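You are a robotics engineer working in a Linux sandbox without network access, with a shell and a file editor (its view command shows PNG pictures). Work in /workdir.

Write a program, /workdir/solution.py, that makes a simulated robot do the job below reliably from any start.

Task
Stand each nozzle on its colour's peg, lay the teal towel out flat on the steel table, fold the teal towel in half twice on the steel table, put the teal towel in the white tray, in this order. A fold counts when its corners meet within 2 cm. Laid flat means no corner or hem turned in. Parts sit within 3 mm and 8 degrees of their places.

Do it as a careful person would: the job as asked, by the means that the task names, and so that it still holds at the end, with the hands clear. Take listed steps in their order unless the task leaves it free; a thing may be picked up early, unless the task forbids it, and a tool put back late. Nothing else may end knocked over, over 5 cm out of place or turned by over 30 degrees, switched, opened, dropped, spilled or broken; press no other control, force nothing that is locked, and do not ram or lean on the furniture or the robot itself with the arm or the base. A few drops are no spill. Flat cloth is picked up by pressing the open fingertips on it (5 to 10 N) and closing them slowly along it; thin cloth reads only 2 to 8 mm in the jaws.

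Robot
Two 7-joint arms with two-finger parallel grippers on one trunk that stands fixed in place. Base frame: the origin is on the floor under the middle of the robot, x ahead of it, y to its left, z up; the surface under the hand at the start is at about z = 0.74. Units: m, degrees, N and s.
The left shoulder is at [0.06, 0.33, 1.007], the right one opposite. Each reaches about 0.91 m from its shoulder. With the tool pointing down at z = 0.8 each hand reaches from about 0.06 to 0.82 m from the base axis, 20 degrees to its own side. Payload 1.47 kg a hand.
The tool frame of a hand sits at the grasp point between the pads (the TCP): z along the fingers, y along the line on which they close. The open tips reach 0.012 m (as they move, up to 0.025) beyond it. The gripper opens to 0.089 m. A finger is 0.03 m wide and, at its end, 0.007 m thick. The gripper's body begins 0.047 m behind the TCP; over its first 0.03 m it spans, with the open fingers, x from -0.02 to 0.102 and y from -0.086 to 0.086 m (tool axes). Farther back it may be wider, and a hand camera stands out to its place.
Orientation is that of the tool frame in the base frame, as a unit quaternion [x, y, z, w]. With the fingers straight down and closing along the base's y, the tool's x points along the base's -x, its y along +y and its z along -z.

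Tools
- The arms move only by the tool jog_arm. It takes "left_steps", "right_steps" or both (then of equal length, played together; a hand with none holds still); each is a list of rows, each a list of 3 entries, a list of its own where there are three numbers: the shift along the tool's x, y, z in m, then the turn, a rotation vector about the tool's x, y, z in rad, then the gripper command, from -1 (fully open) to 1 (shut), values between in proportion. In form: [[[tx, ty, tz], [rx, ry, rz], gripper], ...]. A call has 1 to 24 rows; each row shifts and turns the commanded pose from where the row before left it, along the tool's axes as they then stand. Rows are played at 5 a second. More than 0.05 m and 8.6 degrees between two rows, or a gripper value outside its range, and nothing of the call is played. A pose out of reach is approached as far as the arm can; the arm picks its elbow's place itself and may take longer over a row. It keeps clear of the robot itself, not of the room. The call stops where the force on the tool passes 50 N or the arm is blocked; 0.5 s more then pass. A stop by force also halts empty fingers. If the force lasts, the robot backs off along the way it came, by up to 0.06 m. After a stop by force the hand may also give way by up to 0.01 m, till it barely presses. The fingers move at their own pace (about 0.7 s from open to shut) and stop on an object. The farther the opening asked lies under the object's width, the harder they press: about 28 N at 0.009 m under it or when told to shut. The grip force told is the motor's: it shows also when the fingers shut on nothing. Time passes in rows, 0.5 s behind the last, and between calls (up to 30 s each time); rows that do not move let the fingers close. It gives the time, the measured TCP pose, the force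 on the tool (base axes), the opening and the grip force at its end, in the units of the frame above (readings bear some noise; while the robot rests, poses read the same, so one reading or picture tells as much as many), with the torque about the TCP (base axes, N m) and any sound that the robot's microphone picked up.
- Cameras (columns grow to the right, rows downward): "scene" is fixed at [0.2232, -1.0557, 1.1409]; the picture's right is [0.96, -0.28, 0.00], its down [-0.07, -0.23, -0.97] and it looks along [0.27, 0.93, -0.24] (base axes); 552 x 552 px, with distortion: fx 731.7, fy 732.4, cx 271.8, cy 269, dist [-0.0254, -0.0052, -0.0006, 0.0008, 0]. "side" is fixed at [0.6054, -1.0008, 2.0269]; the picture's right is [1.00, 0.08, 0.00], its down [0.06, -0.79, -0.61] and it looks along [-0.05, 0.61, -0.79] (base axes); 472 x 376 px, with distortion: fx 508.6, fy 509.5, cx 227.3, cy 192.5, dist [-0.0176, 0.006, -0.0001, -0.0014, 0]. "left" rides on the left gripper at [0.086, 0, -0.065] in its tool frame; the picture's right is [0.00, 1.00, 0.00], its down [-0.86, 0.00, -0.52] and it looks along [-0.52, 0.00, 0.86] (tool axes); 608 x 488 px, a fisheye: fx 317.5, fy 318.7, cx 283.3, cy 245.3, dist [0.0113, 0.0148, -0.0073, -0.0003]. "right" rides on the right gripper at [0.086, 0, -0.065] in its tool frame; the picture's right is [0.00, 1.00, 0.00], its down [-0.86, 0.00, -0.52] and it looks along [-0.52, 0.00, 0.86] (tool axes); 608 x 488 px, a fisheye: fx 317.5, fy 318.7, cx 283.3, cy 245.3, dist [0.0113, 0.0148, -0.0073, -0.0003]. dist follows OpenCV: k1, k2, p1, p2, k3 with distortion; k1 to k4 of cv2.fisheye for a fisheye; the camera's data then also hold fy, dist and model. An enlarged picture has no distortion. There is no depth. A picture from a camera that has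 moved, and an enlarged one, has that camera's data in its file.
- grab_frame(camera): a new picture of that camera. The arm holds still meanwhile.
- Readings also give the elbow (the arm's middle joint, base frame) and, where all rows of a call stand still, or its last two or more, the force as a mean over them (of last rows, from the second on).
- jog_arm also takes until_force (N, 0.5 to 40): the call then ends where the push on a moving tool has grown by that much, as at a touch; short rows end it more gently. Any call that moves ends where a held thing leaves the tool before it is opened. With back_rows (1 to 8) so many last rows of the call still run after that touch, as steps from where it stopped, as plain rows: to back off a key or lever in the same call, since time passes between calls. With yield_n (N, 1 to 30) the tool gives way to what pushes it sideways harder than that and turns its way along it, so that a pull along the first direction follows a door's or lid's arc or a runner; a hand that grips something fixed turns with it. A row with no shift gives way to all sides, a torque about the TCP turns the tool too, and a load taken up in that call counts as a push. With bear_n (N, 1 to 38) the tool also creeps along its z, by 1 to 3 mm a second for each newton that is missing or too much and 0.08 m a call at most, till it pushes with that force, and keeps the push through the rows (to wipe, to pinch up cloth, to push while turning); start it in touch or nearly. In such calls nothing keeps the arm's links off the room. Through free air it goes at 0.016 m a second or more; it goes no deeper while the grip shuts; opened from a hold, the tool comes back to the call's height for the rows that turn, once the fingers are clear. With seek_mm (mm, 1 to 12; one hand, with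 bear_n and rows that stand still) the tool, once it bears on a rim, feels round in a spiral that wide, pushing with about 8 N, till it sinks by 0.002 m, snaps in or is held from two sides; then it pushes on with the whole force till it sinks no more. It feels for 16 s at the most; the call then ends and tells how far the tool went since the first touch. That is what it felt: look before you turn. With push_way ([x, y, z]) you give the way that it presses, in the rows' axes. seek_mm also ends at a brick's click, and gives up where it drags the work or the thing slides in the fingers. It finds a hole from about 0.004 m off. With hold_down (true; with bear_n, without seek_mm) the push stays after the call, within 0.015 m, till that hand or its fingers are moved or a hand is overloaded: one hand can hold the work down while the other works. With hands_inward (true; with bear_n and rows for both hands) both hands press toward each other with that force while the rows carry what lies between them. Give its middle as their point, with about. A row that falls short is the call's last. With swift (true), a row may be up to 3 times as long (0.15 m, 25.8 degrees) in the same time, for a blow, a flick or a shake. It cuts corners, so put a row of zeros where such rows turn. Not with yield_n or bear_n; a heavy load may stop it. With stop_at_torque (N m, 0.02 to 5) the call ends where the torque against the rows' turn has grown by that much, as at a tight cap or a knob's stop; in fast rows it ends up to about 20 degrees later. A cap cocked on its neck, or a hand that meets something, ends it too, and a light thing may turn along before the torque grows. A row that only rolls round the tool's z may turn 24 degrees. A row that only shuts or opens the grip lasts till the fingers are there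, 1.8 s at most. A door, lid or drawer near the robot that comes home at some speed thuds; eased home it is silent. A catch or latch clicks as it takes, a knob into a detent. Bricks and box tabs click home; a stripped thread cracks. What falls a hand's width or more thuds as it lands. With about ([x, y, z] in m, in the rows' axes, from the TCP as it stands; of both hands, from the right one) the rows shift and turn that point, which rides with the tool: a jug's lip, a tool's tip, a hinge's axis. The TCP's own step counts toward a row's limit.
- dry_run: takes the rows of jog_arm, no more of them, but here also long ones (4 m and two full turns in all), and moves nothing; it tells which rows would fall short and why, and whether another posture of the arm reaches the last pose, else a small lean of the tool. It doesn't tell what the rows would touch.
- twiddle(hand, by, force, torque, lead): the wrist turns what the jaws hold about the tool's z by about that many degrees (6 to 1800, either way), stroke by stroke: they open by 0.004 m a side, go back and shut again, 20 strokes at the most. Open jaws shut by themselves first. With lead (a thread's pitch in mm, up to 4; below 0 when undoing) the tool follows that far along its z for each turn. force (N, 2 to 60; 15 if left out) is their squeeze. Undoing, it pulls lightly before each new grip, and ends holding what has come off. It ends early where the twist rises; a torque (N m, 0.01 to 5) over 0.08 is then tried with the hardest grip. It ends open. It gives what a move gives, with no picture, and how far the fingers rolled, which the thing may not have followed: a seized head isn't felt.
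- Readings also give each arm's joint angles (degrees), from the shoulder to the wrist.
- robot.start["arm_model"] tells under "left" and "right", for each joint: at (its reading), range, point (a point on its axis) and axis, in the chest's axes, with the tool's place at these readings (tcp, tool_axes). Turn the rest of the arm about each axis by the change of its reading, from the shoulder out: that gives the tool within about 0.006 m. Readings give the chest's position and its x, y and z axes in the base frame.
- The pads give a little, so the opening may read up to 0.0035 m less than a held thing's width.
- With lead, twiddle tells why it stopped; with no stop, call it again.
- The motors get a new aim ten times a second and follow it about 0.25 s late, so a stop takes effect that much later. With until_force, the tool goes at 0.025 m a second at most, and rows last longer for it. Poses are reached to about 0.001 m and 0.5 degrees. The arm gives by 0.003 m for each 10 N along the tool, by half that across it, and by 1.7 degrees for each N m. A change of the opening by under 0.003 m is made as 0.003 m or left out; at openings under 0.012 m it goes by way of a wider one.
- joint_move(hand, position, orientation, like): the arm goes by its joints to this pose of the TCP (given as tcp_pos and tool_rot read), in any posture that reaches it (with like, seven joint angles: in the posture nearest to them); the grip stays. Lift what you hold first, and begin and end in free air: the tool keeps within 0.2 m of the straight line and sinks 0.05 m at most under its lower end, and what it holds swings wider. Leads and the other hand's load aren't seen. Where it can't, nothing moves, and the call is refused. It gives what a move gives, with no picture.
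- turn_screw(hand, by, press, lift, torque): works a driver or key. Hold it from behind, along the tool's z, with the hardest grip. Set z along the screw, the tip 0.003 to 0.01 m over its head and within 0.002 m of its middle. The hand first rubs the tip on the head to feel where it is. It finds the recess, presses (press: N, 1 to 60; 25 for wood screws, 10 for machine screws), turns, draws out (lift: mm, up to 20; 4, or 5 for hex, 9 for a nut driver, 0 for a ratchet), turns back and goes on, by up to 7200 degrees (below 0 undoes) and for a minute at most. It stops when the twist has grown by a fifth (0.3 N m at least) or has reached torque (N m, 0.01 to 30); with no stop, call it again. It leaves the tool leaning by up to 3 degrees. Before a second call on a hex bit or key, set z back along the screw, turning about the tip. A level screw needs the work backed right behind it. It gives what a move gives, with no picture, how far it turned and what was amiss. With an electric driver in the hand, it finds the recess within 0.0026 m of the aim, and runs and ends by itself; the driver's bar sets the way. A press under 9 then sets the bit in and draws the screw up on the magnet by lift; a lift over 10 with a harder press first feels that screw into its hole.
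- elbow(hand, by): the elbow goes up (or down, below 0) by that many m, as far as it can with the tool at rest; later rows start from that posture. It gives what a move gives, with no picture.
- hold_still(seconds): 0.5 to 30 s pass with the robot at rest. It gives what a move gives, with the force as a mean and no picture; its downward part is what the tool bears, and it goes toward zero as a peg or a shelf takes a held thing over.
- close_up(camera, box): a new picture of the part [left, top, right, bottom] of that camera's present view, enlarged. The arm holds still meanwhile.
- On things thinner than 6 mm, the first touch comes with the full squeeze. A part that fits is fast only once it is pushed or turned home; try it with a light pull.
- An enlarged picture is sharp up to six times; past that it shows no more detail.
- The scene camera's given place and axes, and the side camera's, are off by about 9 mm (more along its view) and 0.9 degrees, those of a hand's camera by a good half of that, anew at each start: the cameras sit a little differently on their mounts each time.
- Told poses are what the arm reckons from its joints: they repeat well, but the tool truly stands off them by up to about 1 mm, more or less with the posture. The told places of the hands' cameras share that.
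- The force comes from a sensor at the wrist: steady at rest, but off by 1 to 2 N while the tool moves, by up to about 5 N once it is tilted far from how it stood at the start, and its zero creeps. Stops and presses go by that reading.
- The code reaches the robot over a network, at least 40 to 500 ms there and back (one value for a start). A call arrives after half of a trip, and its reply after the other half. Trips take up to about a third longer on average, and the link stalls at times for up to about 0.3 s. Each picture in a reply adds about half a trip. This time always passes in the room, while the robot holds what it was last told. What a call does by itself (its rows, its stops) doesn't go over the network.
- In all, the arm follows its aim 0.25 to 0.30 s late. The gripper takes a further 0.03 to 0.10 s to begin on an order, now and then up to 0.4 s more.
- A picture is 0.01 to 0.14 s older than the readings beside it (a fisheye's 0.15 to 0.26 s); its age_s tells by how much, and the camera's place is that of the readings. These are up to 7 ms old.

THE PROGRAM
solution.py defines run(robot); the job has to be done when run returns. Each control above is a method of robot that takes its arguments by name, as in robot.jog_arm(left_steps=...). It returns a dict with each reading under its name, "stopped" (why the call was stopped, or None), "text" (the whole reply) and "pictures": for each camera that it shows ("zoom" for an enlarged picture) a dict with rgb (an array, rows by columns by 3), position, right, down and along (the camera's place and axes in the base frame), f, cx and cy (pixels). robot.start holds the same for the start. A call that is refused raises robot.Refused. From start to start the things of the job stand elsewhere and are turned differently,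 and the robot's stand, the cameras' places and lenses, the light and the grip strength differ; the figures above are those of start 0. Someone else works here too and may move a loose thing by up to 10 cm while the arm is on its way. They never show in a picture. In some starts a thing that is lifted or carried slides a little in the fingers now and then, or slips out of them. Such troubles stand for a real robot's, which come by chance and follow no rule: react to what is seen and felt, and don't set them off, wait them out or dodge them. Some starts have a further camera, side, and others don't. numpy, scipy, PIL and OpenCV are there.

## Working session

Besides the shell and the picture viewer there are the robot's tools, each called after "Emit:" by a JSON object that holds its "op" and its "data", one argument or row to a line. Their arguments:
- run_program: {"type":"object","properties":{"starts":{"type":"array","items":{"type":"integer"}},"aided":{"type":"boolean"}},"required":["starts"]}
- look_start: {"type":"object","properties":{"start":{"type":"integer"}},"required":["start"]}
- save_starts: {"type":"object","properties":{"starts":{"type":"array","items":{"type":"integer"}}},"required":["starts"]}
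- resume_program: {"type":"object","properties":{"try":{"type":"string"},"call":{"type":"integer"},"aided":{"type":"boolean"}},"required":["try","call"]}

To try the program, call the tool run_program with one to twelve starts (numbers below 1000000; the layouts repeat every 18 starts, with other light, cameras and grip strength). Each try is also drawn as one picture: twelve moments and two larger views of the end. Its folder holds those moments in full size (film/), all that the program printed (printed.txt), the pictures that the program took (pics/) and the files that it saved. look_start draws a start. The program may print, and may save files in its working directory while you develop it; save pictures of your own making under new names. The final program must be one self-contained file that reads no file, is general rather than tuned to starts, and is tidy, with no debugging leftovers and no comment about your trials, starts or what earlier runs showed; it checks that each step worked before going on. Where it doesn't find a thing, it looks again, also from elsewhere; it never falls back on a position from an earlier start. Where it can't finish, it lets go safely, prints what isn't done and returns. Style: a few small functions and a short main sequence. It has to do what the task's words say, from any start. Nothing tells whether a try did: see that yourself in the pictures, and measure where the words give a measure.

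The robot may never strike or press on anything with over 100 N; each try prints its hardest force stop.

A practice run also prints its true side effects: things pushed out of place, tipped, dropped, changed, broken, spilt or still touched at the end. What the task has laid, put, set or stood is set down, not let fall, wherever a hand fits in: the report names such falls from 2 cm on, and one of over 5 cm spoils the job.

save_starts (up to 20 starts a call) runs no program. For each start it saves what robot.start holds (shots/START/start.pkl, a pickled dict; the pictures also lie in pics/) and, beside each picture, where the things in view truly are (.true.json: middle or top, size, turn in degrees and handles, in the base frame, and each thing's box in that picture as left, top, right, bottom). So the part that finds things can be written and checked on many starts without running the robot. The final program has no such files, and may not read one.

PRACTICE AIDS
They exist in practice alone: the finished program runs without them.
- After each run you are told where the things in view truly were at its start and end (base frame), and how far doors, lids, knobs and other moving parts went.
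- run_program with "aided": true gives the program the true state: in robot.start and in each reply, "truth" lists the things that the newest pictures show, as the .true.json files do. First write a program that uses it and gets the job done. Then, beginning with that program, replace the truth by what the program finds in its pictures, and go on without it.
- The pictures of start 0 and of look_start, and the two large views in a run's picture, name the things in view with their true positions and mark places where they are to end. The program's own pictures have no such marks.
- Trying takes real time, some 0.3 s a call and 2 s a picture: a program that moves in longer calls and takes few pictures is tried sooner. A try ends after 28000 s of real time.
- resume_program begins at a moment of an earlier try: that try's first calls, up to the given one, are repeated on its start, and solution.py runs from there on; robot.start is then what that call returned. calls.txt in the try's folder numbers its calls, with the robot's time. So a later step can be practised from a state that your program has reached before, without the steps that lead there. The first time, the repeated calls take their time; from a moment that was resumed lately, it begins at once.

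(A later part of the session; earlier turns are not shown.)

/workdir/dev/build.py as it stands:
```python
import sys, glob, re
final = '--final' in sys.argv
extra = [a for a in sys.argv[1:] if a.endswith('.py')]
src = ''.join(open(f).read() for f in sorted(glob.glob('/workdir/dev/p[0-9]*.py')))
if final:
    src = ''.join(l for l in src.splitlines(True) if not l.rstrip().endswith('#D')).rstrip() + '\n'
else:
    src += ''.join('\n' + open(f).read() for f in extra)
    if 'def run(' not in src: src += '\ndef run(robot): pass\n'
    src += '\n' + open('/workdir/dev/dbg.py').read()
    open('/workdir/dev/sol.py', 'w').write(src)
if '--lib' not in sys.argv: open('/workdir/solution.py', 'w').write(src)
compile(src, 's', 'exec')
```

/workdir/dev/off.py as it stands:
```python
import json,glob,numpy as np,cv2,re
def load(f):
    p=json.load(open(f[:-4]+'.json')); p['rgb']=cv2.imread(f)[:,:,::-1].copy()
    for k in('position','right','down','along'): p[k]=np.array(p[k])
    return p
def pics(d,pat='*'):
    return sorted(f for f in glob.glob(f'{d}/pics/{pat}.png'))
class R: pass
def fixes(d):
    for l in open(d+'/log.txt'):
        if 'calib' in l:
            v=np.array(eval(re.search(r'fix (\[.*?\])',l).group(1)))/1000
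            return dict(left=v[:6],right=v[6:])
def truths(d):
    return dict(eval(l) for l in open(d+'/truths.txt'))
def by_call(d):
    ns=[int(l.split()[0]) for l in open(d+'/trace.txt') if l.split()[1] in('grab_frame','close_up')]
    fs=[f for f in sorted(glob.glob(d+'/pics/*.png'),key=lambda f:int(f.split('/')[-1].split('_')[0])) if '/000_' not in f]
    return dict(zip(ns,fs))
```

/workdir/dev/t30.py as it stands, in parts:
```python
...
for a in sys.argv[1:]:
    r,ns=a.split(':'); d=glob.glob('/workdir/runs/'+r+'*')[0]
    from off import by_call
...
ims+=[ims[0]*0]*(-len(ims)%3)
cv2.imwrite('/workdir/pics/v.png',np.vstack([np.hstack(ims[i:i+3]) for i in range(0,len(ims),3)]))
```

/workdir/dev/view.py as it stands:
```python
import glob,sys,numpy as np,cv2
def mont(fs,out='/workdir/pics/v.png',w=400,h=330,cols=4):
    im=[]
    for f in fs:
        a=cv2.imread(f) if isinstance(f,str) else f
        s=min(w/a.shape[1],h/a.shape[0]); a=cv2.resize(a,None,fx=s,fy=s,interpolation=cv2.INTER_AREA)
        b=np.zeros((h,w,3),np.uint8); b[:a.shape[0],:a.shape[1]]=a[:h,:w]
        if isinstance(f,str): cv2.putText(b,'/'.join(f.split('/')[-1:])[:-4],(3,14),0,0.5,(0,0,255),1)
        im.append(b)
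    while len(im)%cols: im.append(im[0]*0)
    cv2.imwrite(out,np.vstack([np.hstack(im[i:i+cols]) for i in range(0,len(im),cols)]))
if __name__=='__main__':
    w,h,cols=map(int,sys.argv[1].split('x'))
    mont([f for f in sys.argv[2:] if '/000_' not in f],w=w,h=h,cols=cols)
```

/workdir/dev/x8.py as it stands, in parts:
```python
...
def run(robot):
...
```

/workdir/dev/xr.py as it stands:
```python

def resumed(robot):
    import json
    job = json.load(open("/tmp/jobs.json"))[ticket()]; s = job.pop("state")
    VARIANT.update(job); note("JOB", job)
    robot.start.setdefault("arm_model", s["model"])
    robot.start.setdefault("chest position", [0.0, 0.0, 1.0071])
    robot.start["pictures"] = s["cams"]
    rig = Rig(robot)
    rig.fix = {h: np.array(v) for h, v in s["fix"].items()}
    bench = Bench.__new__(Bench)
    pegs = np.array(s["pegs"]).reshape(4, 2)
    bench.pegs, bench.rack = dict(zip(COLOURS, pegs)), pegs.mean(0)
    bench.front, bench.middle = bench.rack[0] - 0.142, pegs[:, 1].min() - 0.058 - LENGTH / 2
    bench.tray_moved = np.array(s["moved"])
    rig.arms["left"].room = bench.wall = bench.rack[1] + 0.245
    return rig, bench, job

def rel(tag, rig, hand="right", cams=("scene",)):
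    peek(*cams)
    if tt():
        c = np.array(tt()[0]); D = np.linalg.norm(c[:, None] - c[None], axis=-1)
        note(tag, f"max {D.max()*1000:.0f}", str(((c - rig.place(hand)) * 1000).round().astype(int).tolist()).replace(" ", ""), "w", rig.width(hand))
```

Emit:
{"op": "resume_program", "data": {
  "try": "042_start113",
  "call": 202,
  "aided": true
}}

```text
start 113: the program crashed; ended at 359 s after 0 calls; force stops 0; side effects: dr tray was pushed out of place; dr towel is still touched; picture: runs/043_start113/film.png
truly, at the start (base frame, m): red flow nozzle middle [0.558, 0.416, 0.762], turned 67.0 degrees; yellow flow nozzle middle [0.392, 0.169, 0.762], turned -164.0 degrees; green flow nozzle middle [0.422, 0.32, 0.762], turned 140.0 degrees; blue flow nozzle middle [0.407, 0.232, 0.762], turned 162.0 degrees; teal towel middle [0.579, -0.021, 0.762], its own corners [[0.531, -0.014, 0.741], [0.5, -0.122, 0.741], [0.57, -0.111, 0.741], [0.701, 0.064, 0.741]], 29% lying open; steel table top [0.635, -0.05, 0.74], turned -90.0 degrees; white tray top [0.515, -0.365, 0.744], turned -90.0 degrees; white tray middle [0.515, -0.365, 0.752], turned -90.0 degrees
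truly, at the end (base frame, m): red flow nozzle middle [0.49, 0.337, 0.772], turned 68.0 degrees; yellow flow nozzle middle [0.49, 0.283, 0.772], turned 178.0 degrees; green flow nozzle middle [0.491, 0.228, 0.772], turned 139.0 degrees; blue flow nozzle middle [0.49, 0.173, 0.772], turned 163.0 degrees; teal towel middle [0.461, -0.079, 0.746], its own corners [[0.407, -0.254, 0.741], [0.404, -0.253, 0.742], [0.398, 0.094, 0.744], [0.401, 0.097, 0.743]], 44% lying open; steel table top [0.635, -0.05, 0.74], turned -90.0 degrees; white tray top [0.516, -0.43, 0.744], turned -90.0 degrees; white tray middle [0.516, -0.43, 0.752], turned -90.0 degrees
truly, parts that move: bench multimeter range knob turns from 0 (shut) to 180 (open) degrees: 0 at the start, 0 to 0 on the way, 0 at the end
Traceback (most recent call last):
  File "solution.py", line 1476, in run
    _run(_ROB)
    ~~~~^^^^^^
  File "solution.py", line 1422, in run
    rig, bench, J = resumed(robot)
                    ^^^^^^^
NameError: name 'resumed' is not defined
```

```bash
cd /workdir/dev; python build.py xr.py x8.py && rm -rf /tmp/tickets; python - <<'E'
import subprocess
print(subprocess.run("python -m pyflakes ../solution.py",shell=True,capture_output=True,text=True))
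E
```

```text
CompletedProcess(args='python -m pyflakes ../solution.py', returncode=1, stdout='', stderr='
python3.13: No module named pyflakes\n')
```

Emit:
{"op": "resume_program", "data": {
  "try": "042_start113",
  "call": 202,
  "aided": true
}}

```text
start 113: the program ran to its end; ended at 447 s after 51 calls; force stops 0; side effects: dr tray was pushed out of place; picture: runs/044_start113/film.png
truly, at the start (base frame, m): red flow nozzle middle [0.558, 0.416, 0.762], turned 67.0 degrees; yellow flow nozzle middle [0.392, 0.169, 0.762], turned -164.0 degrees; green flow nozzle middle [0.422, 0.32, 0.762], turned 140.0 degrees; blue flow nozzle middle [0.407, 0.232, 0.762], turned 162.0 degrees; teal towel middle [0.579, -0.021, 0.762], its own corners [[0.531, -0.014, 0.741], [0.5, -0.122, 0.741], [0.57, -0.111, 0.741], [0.701, 0.064, 0.741]], 29% lying open; steel table top [0.635, -0.05, 0.74], turned -90.0 degrees; white tray top [0.515, -0.365, 0.744], turned -90.0 degrees; white tray middle [0.515, -0.365, 0.752], turned -90.0 degrees
truly, at the end (base frame, m): red flow nozzle middle [0.49, 0.337, 0.772], turned 68.0 degrees; yellow flow nozzle middle [0.49, 0.283, 0.772], turned 178.0 degrees; green flow nozzle middle [0.491, 0.228, 0.772], turned 139.0 degrees; blue flow nozzle middle [0.49, 0.173, 0.772], turned 163.0 degrees; teal towel middle [0.476, -0.191, 0.744], its own corners [[0.382, -0.255, 0.743], [0.382, -0.253, 0.741], [0.397, -0.281, 0.741], [0.377, -0.251, 0.747]], 28% lying open; steel table top [0.635, -0.05, 0.74], turned -90.0 degrees; white tray top [0.516, -0.43, 0.744], turned -90.0 degrees; white tray middle [0.516, -0.43, 0.752], turned -90.0 degrees
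```

```bash
cd /workdir/dev; cat > zs.py <<'E'
"""zs.py RUN: zoom pictures"""
import cv2,numpy as np,glob,sys
ims=[]
for r in sys.argv[1:]:
  d=glob.glob('/workdir/runs/'+r+'*')[0]
  for f in sorted(glob.glob(d+'/pics/*zoom*.png')):
    im=cv2.imread(f).astype(float); im=np.clip(im*200/np.percentile(im,80),0,255).astype(np.uint8)
    ims.append(cv2.putText(cv2.resize(im,(400,300),interpolation=cv2.INTER_AREA),r[:3]+' '+f.split('/')[-1][:3],(3,20),0,.7,(0,0,255),2))
ims+=[ims[0]*0]*(-len(ims)%4)
cv2.imwrite('/workdir/pics/v.png',np.vstack([np.hstack(ims[i:i+4]) for i in range(0,len(ims),4)]))
E
cut -c1-170 ../runs/044*/log.txt; python zs.py 044
```

```text
[0 359s] JOB {run:042_start113 steps:[[90,[0.002,0,0.02,0],[[0.036,0.05,0,4,0.5],[0.025,0.035,0,9,1]]],[90,[0.002,0,0.02,0],[[0.036,0.05,0,4,0.5],[0.025,0.035,0,9,1]]],[9
[0 359s] X landing 90 [0.002,0,0.02,0]
[4 371s]   drawn 0.0036
[5 372s]   low [0.5,-0.8,3.4]
[13 379s] FOLD2 sides 23 7 | 24 24 | 31 20 z[1, 1, 2, 1] open 0.27  | size [0.207,0.151] fill 0.897 blunt  flaws [24,6,5,31,30]
[13 379s]    corners [[0.367,-0.223,0.741],[0.384,-0.238,0.741],[0.366,-0.254,0.742],[0.366,-0.247,0.741]]
[13 379s] scoop 0.036 0.05 0 4 0.5
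[16 387s]   changed right 0.0042
[18 391s]   press [[[0.554,-0.185,0.761,-92.291,0.0,0.0,0.05],7.4]]
[19 394s]   closed [[0.0064,[2.1,0.5,8.0]]]
[20 396s]   lifted [0.0036]
[21 396s] X landing 90 [0.002,0,0.02,0]
[25 406s]   drawn 0.0036
[26 407s]   low [-0.2,0.3,7.2]
[33 414s] FOLD2 sides 12 18 | 16 5 | 21 14 z[2, 1, 4, 5] open 0.27  | size [0.205,0.151] fill 0.912 blunt  flaws [15,6,31,24,45]
[33 414s]    corners [[0.39,-0.246,0.742],[0.401,-0.251,0.741],[0.397,-0.266,0.744],[0.388,-0.25,0.745]]
[33 414s] scoop 0.036 0.05 0 4 0.5
[36 420s]   changed right 0.0113
[38 424s]   press [[[0.581,-0.197,0.761,-92.045,0.0,0.0,0.05],6.2]]
[39 427s]   closed [[0.0072,[2.2,-1.2,6.6]]]
[40 428s]   lifted [0.0036]
[41 428s] X landing 90 [0.014,0,0.017,0.022]
[45 439s]   drawn 0.0036
[51 446s] FOLD2 sides 3 37 | 32 8 | 30 8 z[3, 1, 1, 7] open 0.28  | size [0.205,0.161] fill 0.891 blunt  flaws [43,20,10,41,19]
[51 446s]    corners [[0.382,-0.255,0.743],[0.382,-0.253,0.741],[0.397,-0.281,0.741],[0.377,-0.251,0.747]]
```

View /workdir/pics/v.png

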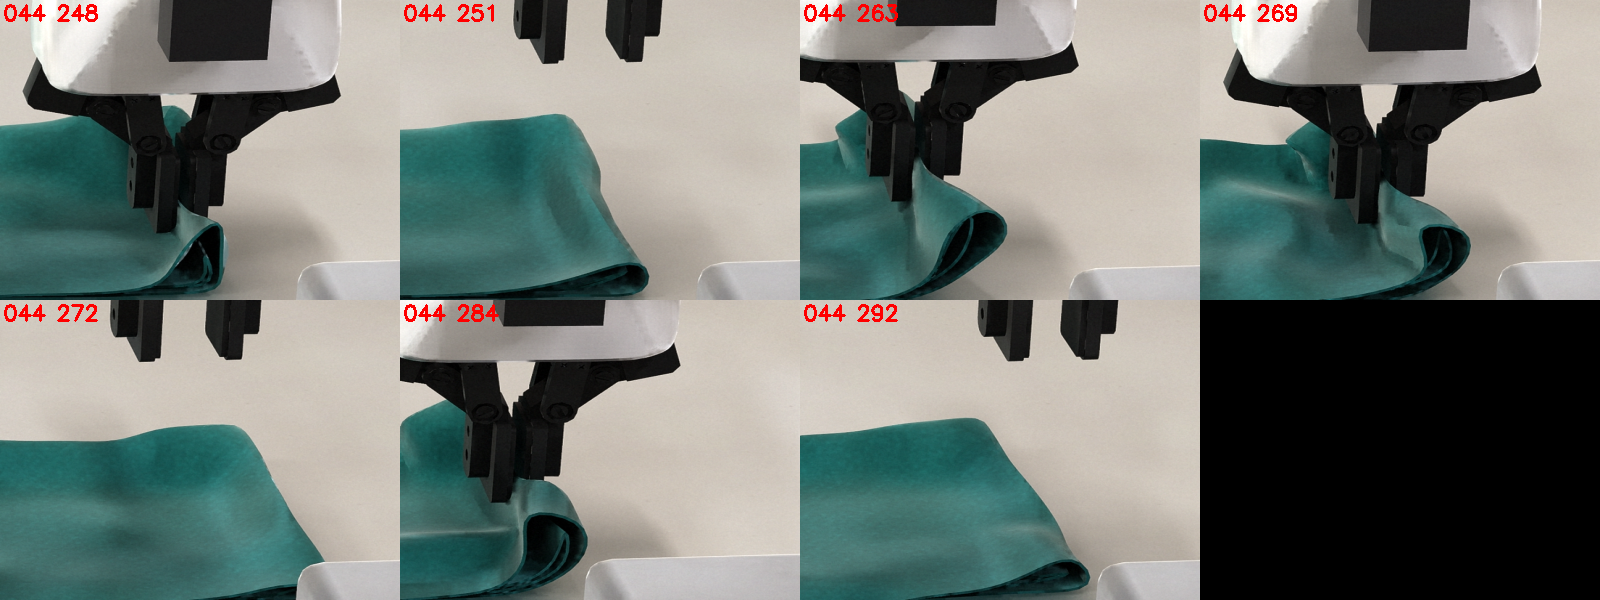

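```bash
cd /workdir/dev; python t24.py 042_start112:239,258,277,296 042_start116:136,145,153,161,169,181,260,268 042_start114:212,232,244,263 042_start112:115,134 042_start109:212,220; grep -E "SPREAD|flat\?" ../runs/042_start112/log.txt | tail -9 | cut -c1-220
```

```text
[231 506s] SPREAD sides 208 193 | 390 362 | 443 407 z[9, 12, 3, 21] open 0.79 err 0:60^9 3:79^21 1:52^12 2:52^3 | size [0.393,0.241] fill 0.9 blunt [35,45,50,52] flaws [7,19,24,15]
[239 526s] SPREAD sides 265 269 | 389 362 | 468 453 z[1, 12, 3, 1] open 0.95 err 0:12^1 3:8^1 1:20^12 2:7^3 | size [0.392,0.272] fill 0.968 blunt [14,11,18,9] flaws [11,26,11,13]
[239 526s]   flat? [0.025,0.002,-0.003,0.009] [0.,0.006,0.005,0.004] 0.009
[258 568s] SPREAD sides 270 259 | 388 379 | 481 451 z[1, 12, 3, 1] open 0.98 err 0:3^1 3:14^1 1:7^12 2:3^3 | size [0.394,0.277] fill 0.983 blunt [4,10,4,0] flaws [7,31,8,7]
[258 568s]   flat? [-0.005,-0.002,-0.002,-0.001] [0.003,0.015,0.003,0.003] 0.01
[277 611s] SPREAD sides 270 259 | 388 381 | 482 452 z[1, 12, 1, 1] open 0.99 err 0:2^1 3:16^1 1:4^12 2:3^1 | size [0.396,0.278] fill 0.975 blunt [1,10,1,1] flaws [17,25,7,15]
[277 611s]   flat? [-0.006,-0.003,-0.002,-0.002] [0.003,0.014,0.005,0.003] 0.011
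[296 654s] SPREAD sides 271 260 | 389 381 | 482 453 z[1, 12, 1, 1] open 1.0 err 0:4^1 3:16^1 1:5^12 2:4^1 | size [0.395,0.278] fill 0.981 blunt [3,11,3,0] flaws [11,24,34,6,17]
[296 654s]   flat? [-0.005,-0.004,-0.001,-0.001] [0.002,0.015,0.004,0.003] 0.012
```

View /workdir/pics/v.png

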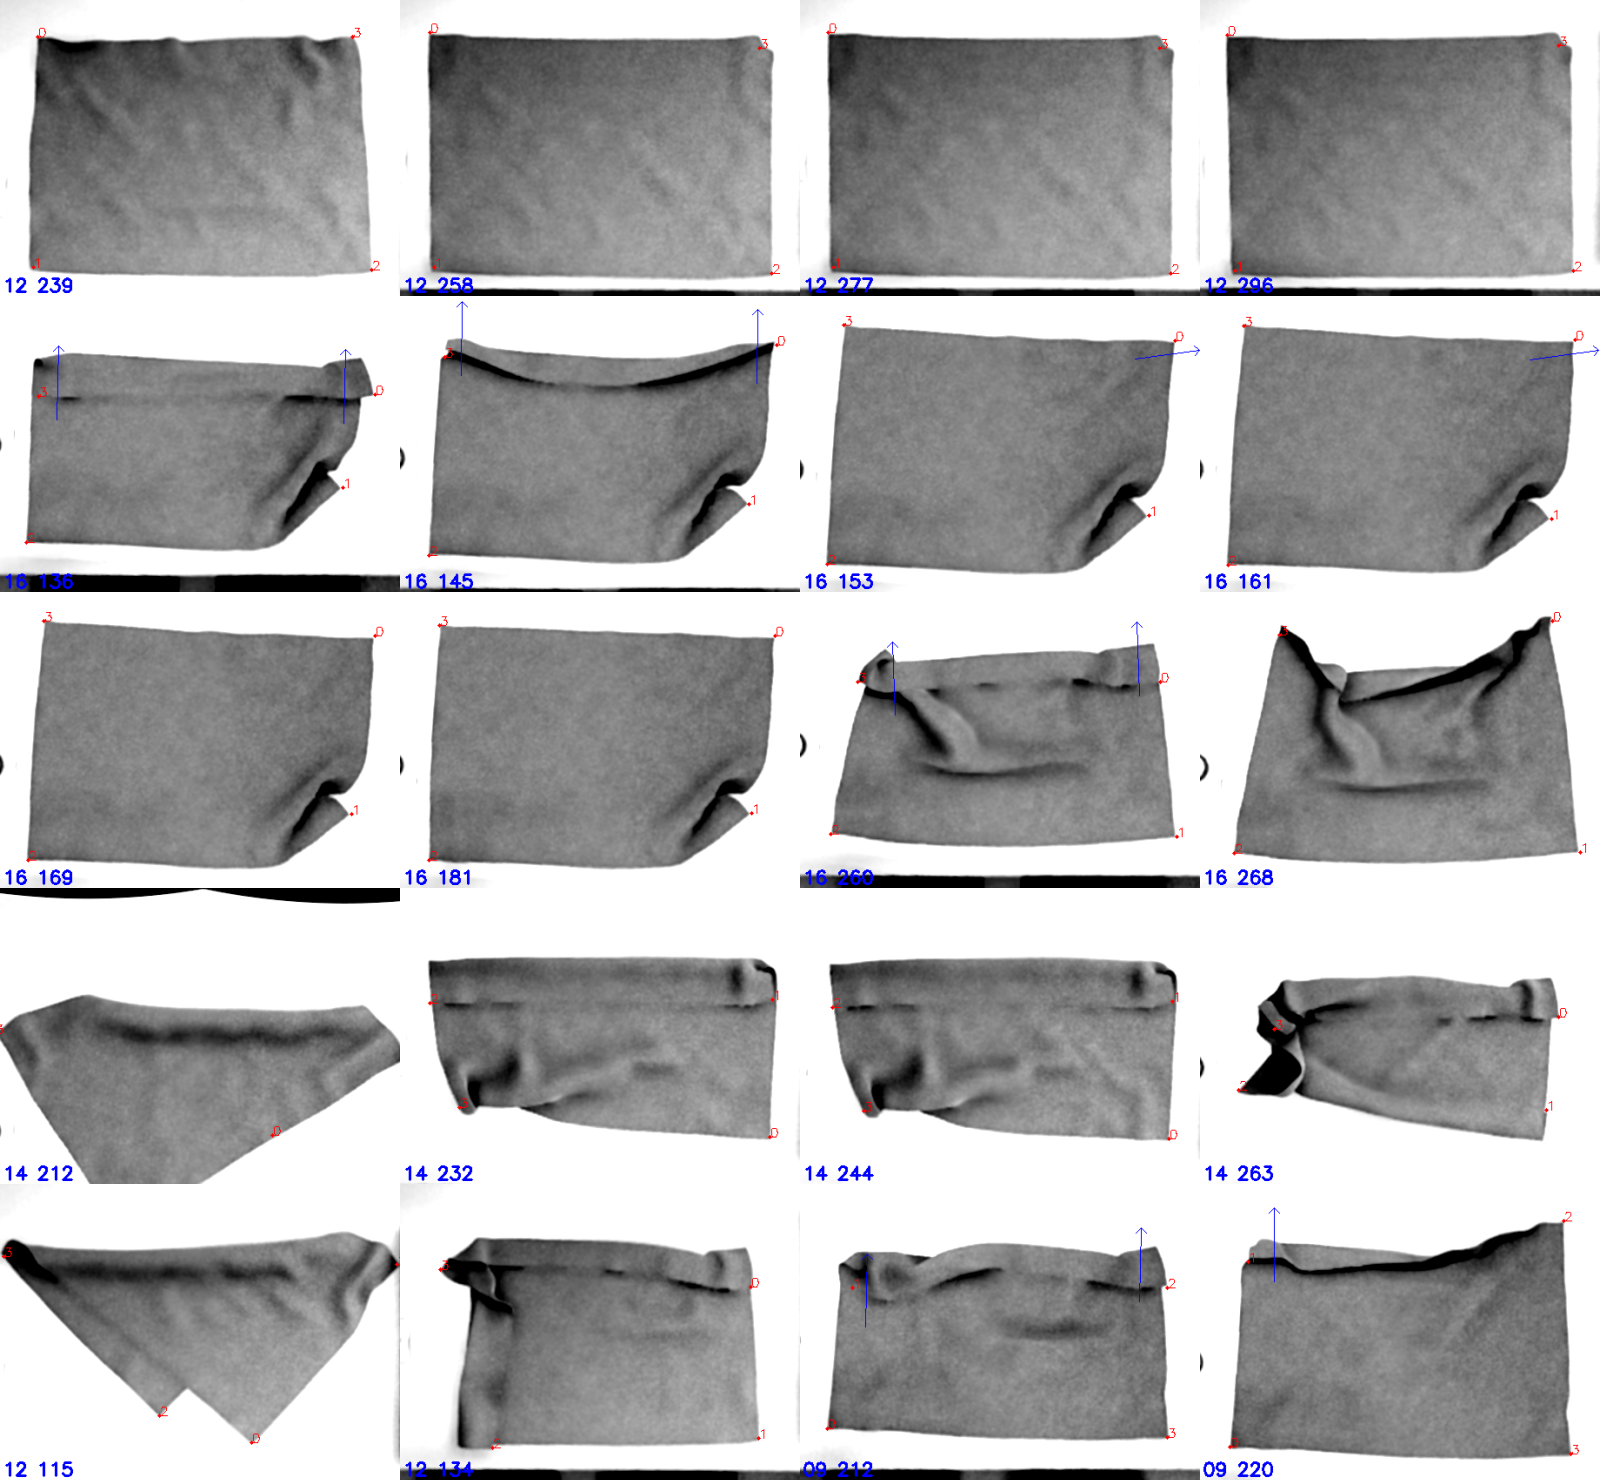

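```bash
cd /workdir/dev; python t24.py 042_start117:118,130,166,201,241,280,317,354 042_start109:123,158,193,230,264,309,346 042_start119:249,268,303,363,398; grep -vE "ease|press|closed|lifted|changed" ../runs/042_start119/log.txt | head -70 | cut -c1-200
```

```text
[0 0s] VARIANT {limit:620 seed:9}
[18 26s] calib 22 7 rms mm 0.146 fix [-3.1712,-0.498,-1.6287,-6.1981,-2.4145,5.9607,1.7443,0.1654,11.6302,5.158,13.438,0.6948] pegs [0.59,0.3857,0.5899,0.332,0.59,0.2781,0.59,0.2242]
[20 27s]    bare red 1.
[20 27s]    bare yellow 1.
[20 27s]    bare green 0.7063
[20 27s]    bare blue 1.
[20 27s]    find green [[[0.4763,0.1693],0.0012]] [0.477,0.17,0.762]
[20 27s]    find yellow [[[0.4769,0.2484],0.0006]] [0.477,0.247,0.762]
[20 27s]    find blue [[[0.4804,0.3817],0.0013]] [0.482,0.382,0.762]
[20 27s]    find red [[[0.5082,0.322],0.0005]] [0.509,0.322,0.762]
[22 30s]    find yellow [[[0.4762,0.2473],0.0002]] [0.477,0.247,0.762]
[25 35s]   grip [0.4762,0.2473,0.782,180.0,-0.0,0.0,0.012] 0.0213 [0.2,-0.1,0.1]
[29 42s]   seat [0.5898,0.3329,0.7919] -0.0001 [0.2,-0.1,0.7] 0.0213
[33 46s]    bare red 1.
[33 46s]    bare yellow 0.1944
[33 46s]    bare green 0.7222
[33 46s]    bare blue 1.
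[33 46s]    find green [[[0.476,0.169],0.0011]] [0.477,0.17,0.762]
[33 46s]    find blue [[[0.4806,0.382],0.001]] [0.482,0.382,0.762]
[33 46s]    find red [[[0.5084,0.3221],0.0005]] [0.509,0.322,0.762]
[35 50s]    find green [[[0.4755,0.1697],0.0003]] [0.477,0.17,0.762]
[38 55s]   grip [0.4755,0.1697,0.782,180.0,-0.0,0.0,0.012] 0.0213 [0.2,-0.1,0.0]
[43 60s]    bare red 1.
[43 60s]    bare yellow 0.2063
[43 60s]    bare green 0.7063
[43 60s]    bare blue 1.
[43 60s]    find green [[[0.4762,0.2265],0.0019]] [0.474,0.226,0.752]
[43 60s]    find blue [[[0.4804,0.3816],0.0011]] [0.482,0.382,0.762]
[43 60s]    find red [[[0.5081,0.3219],0.0005]] [0.509,0.322,0.762]
[45 63s]    find blue [[[0.4796,0.3819],0.0002]] [0.482,0.382,0.762]
[48 68s]   grip [0.4796,0.3819,0.782,165.0,-0.0,0.0,0.012] 0.0217 [0.1,0.2,0.3]
[53 73s]    bare red 1.
[53 73s]    bare yellow 0.1786
[53 73s]    bare green 0.7063
[53 73s]    bare blue 1.
[53 73s]    find green [[[0.4762,0.2268],0.0019]] [0.474,0.226,0.752]
[53 73s]    find blue [[[0.4509,0.4388],0.0017]] [0.453,0.433,0.752]
[53 73s]    find red [[[0.5077,0.322],0.0007]] [0.509,0.322,0.762]
[55 76s]    find red [[[0.508,0.3214],0.0002]] [0.509,0.322,0.762]
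[58 81s]   grip [0.508,0.3214,0.782,180.0,-0.0,0.0,0.012] 0.0217 [0.3,0.0,0.6]
[62 88s]   seat [0.5892,0.386,0.7918] -0.0002 [0.0,0.5,-0.1] 0.0217
[66 92s]    bare red 0.5754
[66 92s]    bare yellow 0.2063
[66 92s]    bare green 0.6905
[66 92s]    bare blue 1.
[66 92s]    find green [[[0.4762,0.2269],0.0018]] [0.474,0.226,0.752]
[66 92s]    find blue [[[0.4509,0.4388],0.0017]] [0.453,0.433,0.752]
[68 95s]    find green [[[0.4774,0.2265],0.0015]] [0.474,0.226,0.752]
[70 98s]    find green [[[0.4752,0.2265],0.0014]] [0.474,0.226,0.752]
[70 98s]   above [0.475,0.2258] [20.1994,24.5698] 1.2961 {name:green flow nozzle centre:[0.474,0.226,0.752] size:[0.028,0.028,0.044] yaw:-4. tilt:97 foot_top_z:[0.73,0.775]}
[70 98s]   stand up [0.475,0.2258] 91.2961 0.0141
[74 106s]   grip [0.4752,0.2188,0.768,91.2961,-0.0,0.0,0.012] 0.0274 [0.4,-0.3,0.3]
[82 120s]   grip [0.5,0.3052,0.7684,270.0,0.0,56.0,0.012] 0.0217 [-0.6,-0.6,0.5]
[92 134s]    bare red 0.5556
[92 134s]    bare yellow 0.1944
[92 134s]    bare green 0.7143
[92 134s]    bare blue 1.
[92 134s]    find green [[[0.497,0.3244],0.0008]] [0.499,0.324,0.762]
[92 134s]    find blue [[[0.4508,0.4389],0.0016]] [0.453,0.433,0.752]
[94 137s]    find green [[[0.497,0.3233],0.0005]] [0.499,0.324,0.762]
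[97 142s]   grip [0.497,0.3233,0.782,180.0,-0.0,0.0,0.012] 0.0213 [0.2,0.0,0.2]
[101 148s]   seat [0.5897,0.2784,0.7918] -0.0002 [-3.2,0.6,1.9] 0.0213
[105 153s]    bare red 0.5992
[105 153s]    bare yellow 0.1865
[105 153s]    bare green 0.
[105 153s]    bare blue 1.
[105 153s]    find blue [[[0.4511,0.4387],0.0016]] [0.453,0.433,0.752]
[107 155s]    find blue [[[0.4542,0.4344],0.0014]] [0.453,0.433,0.752]
[109 158s]    find blue [[[0.4516,0.4346],0.0012]] [0.453,0.433,0.752]
[109 158s]   above [0.4533,0.4333] [21.2953,24.544] 25.7281 {name:blue flow nozzle centre:[0.453,0.433,0.752] size:[0.028,0.028,0.044] yaw:174. tilt:97 foot_top_z:[0.733,0.771]}
```

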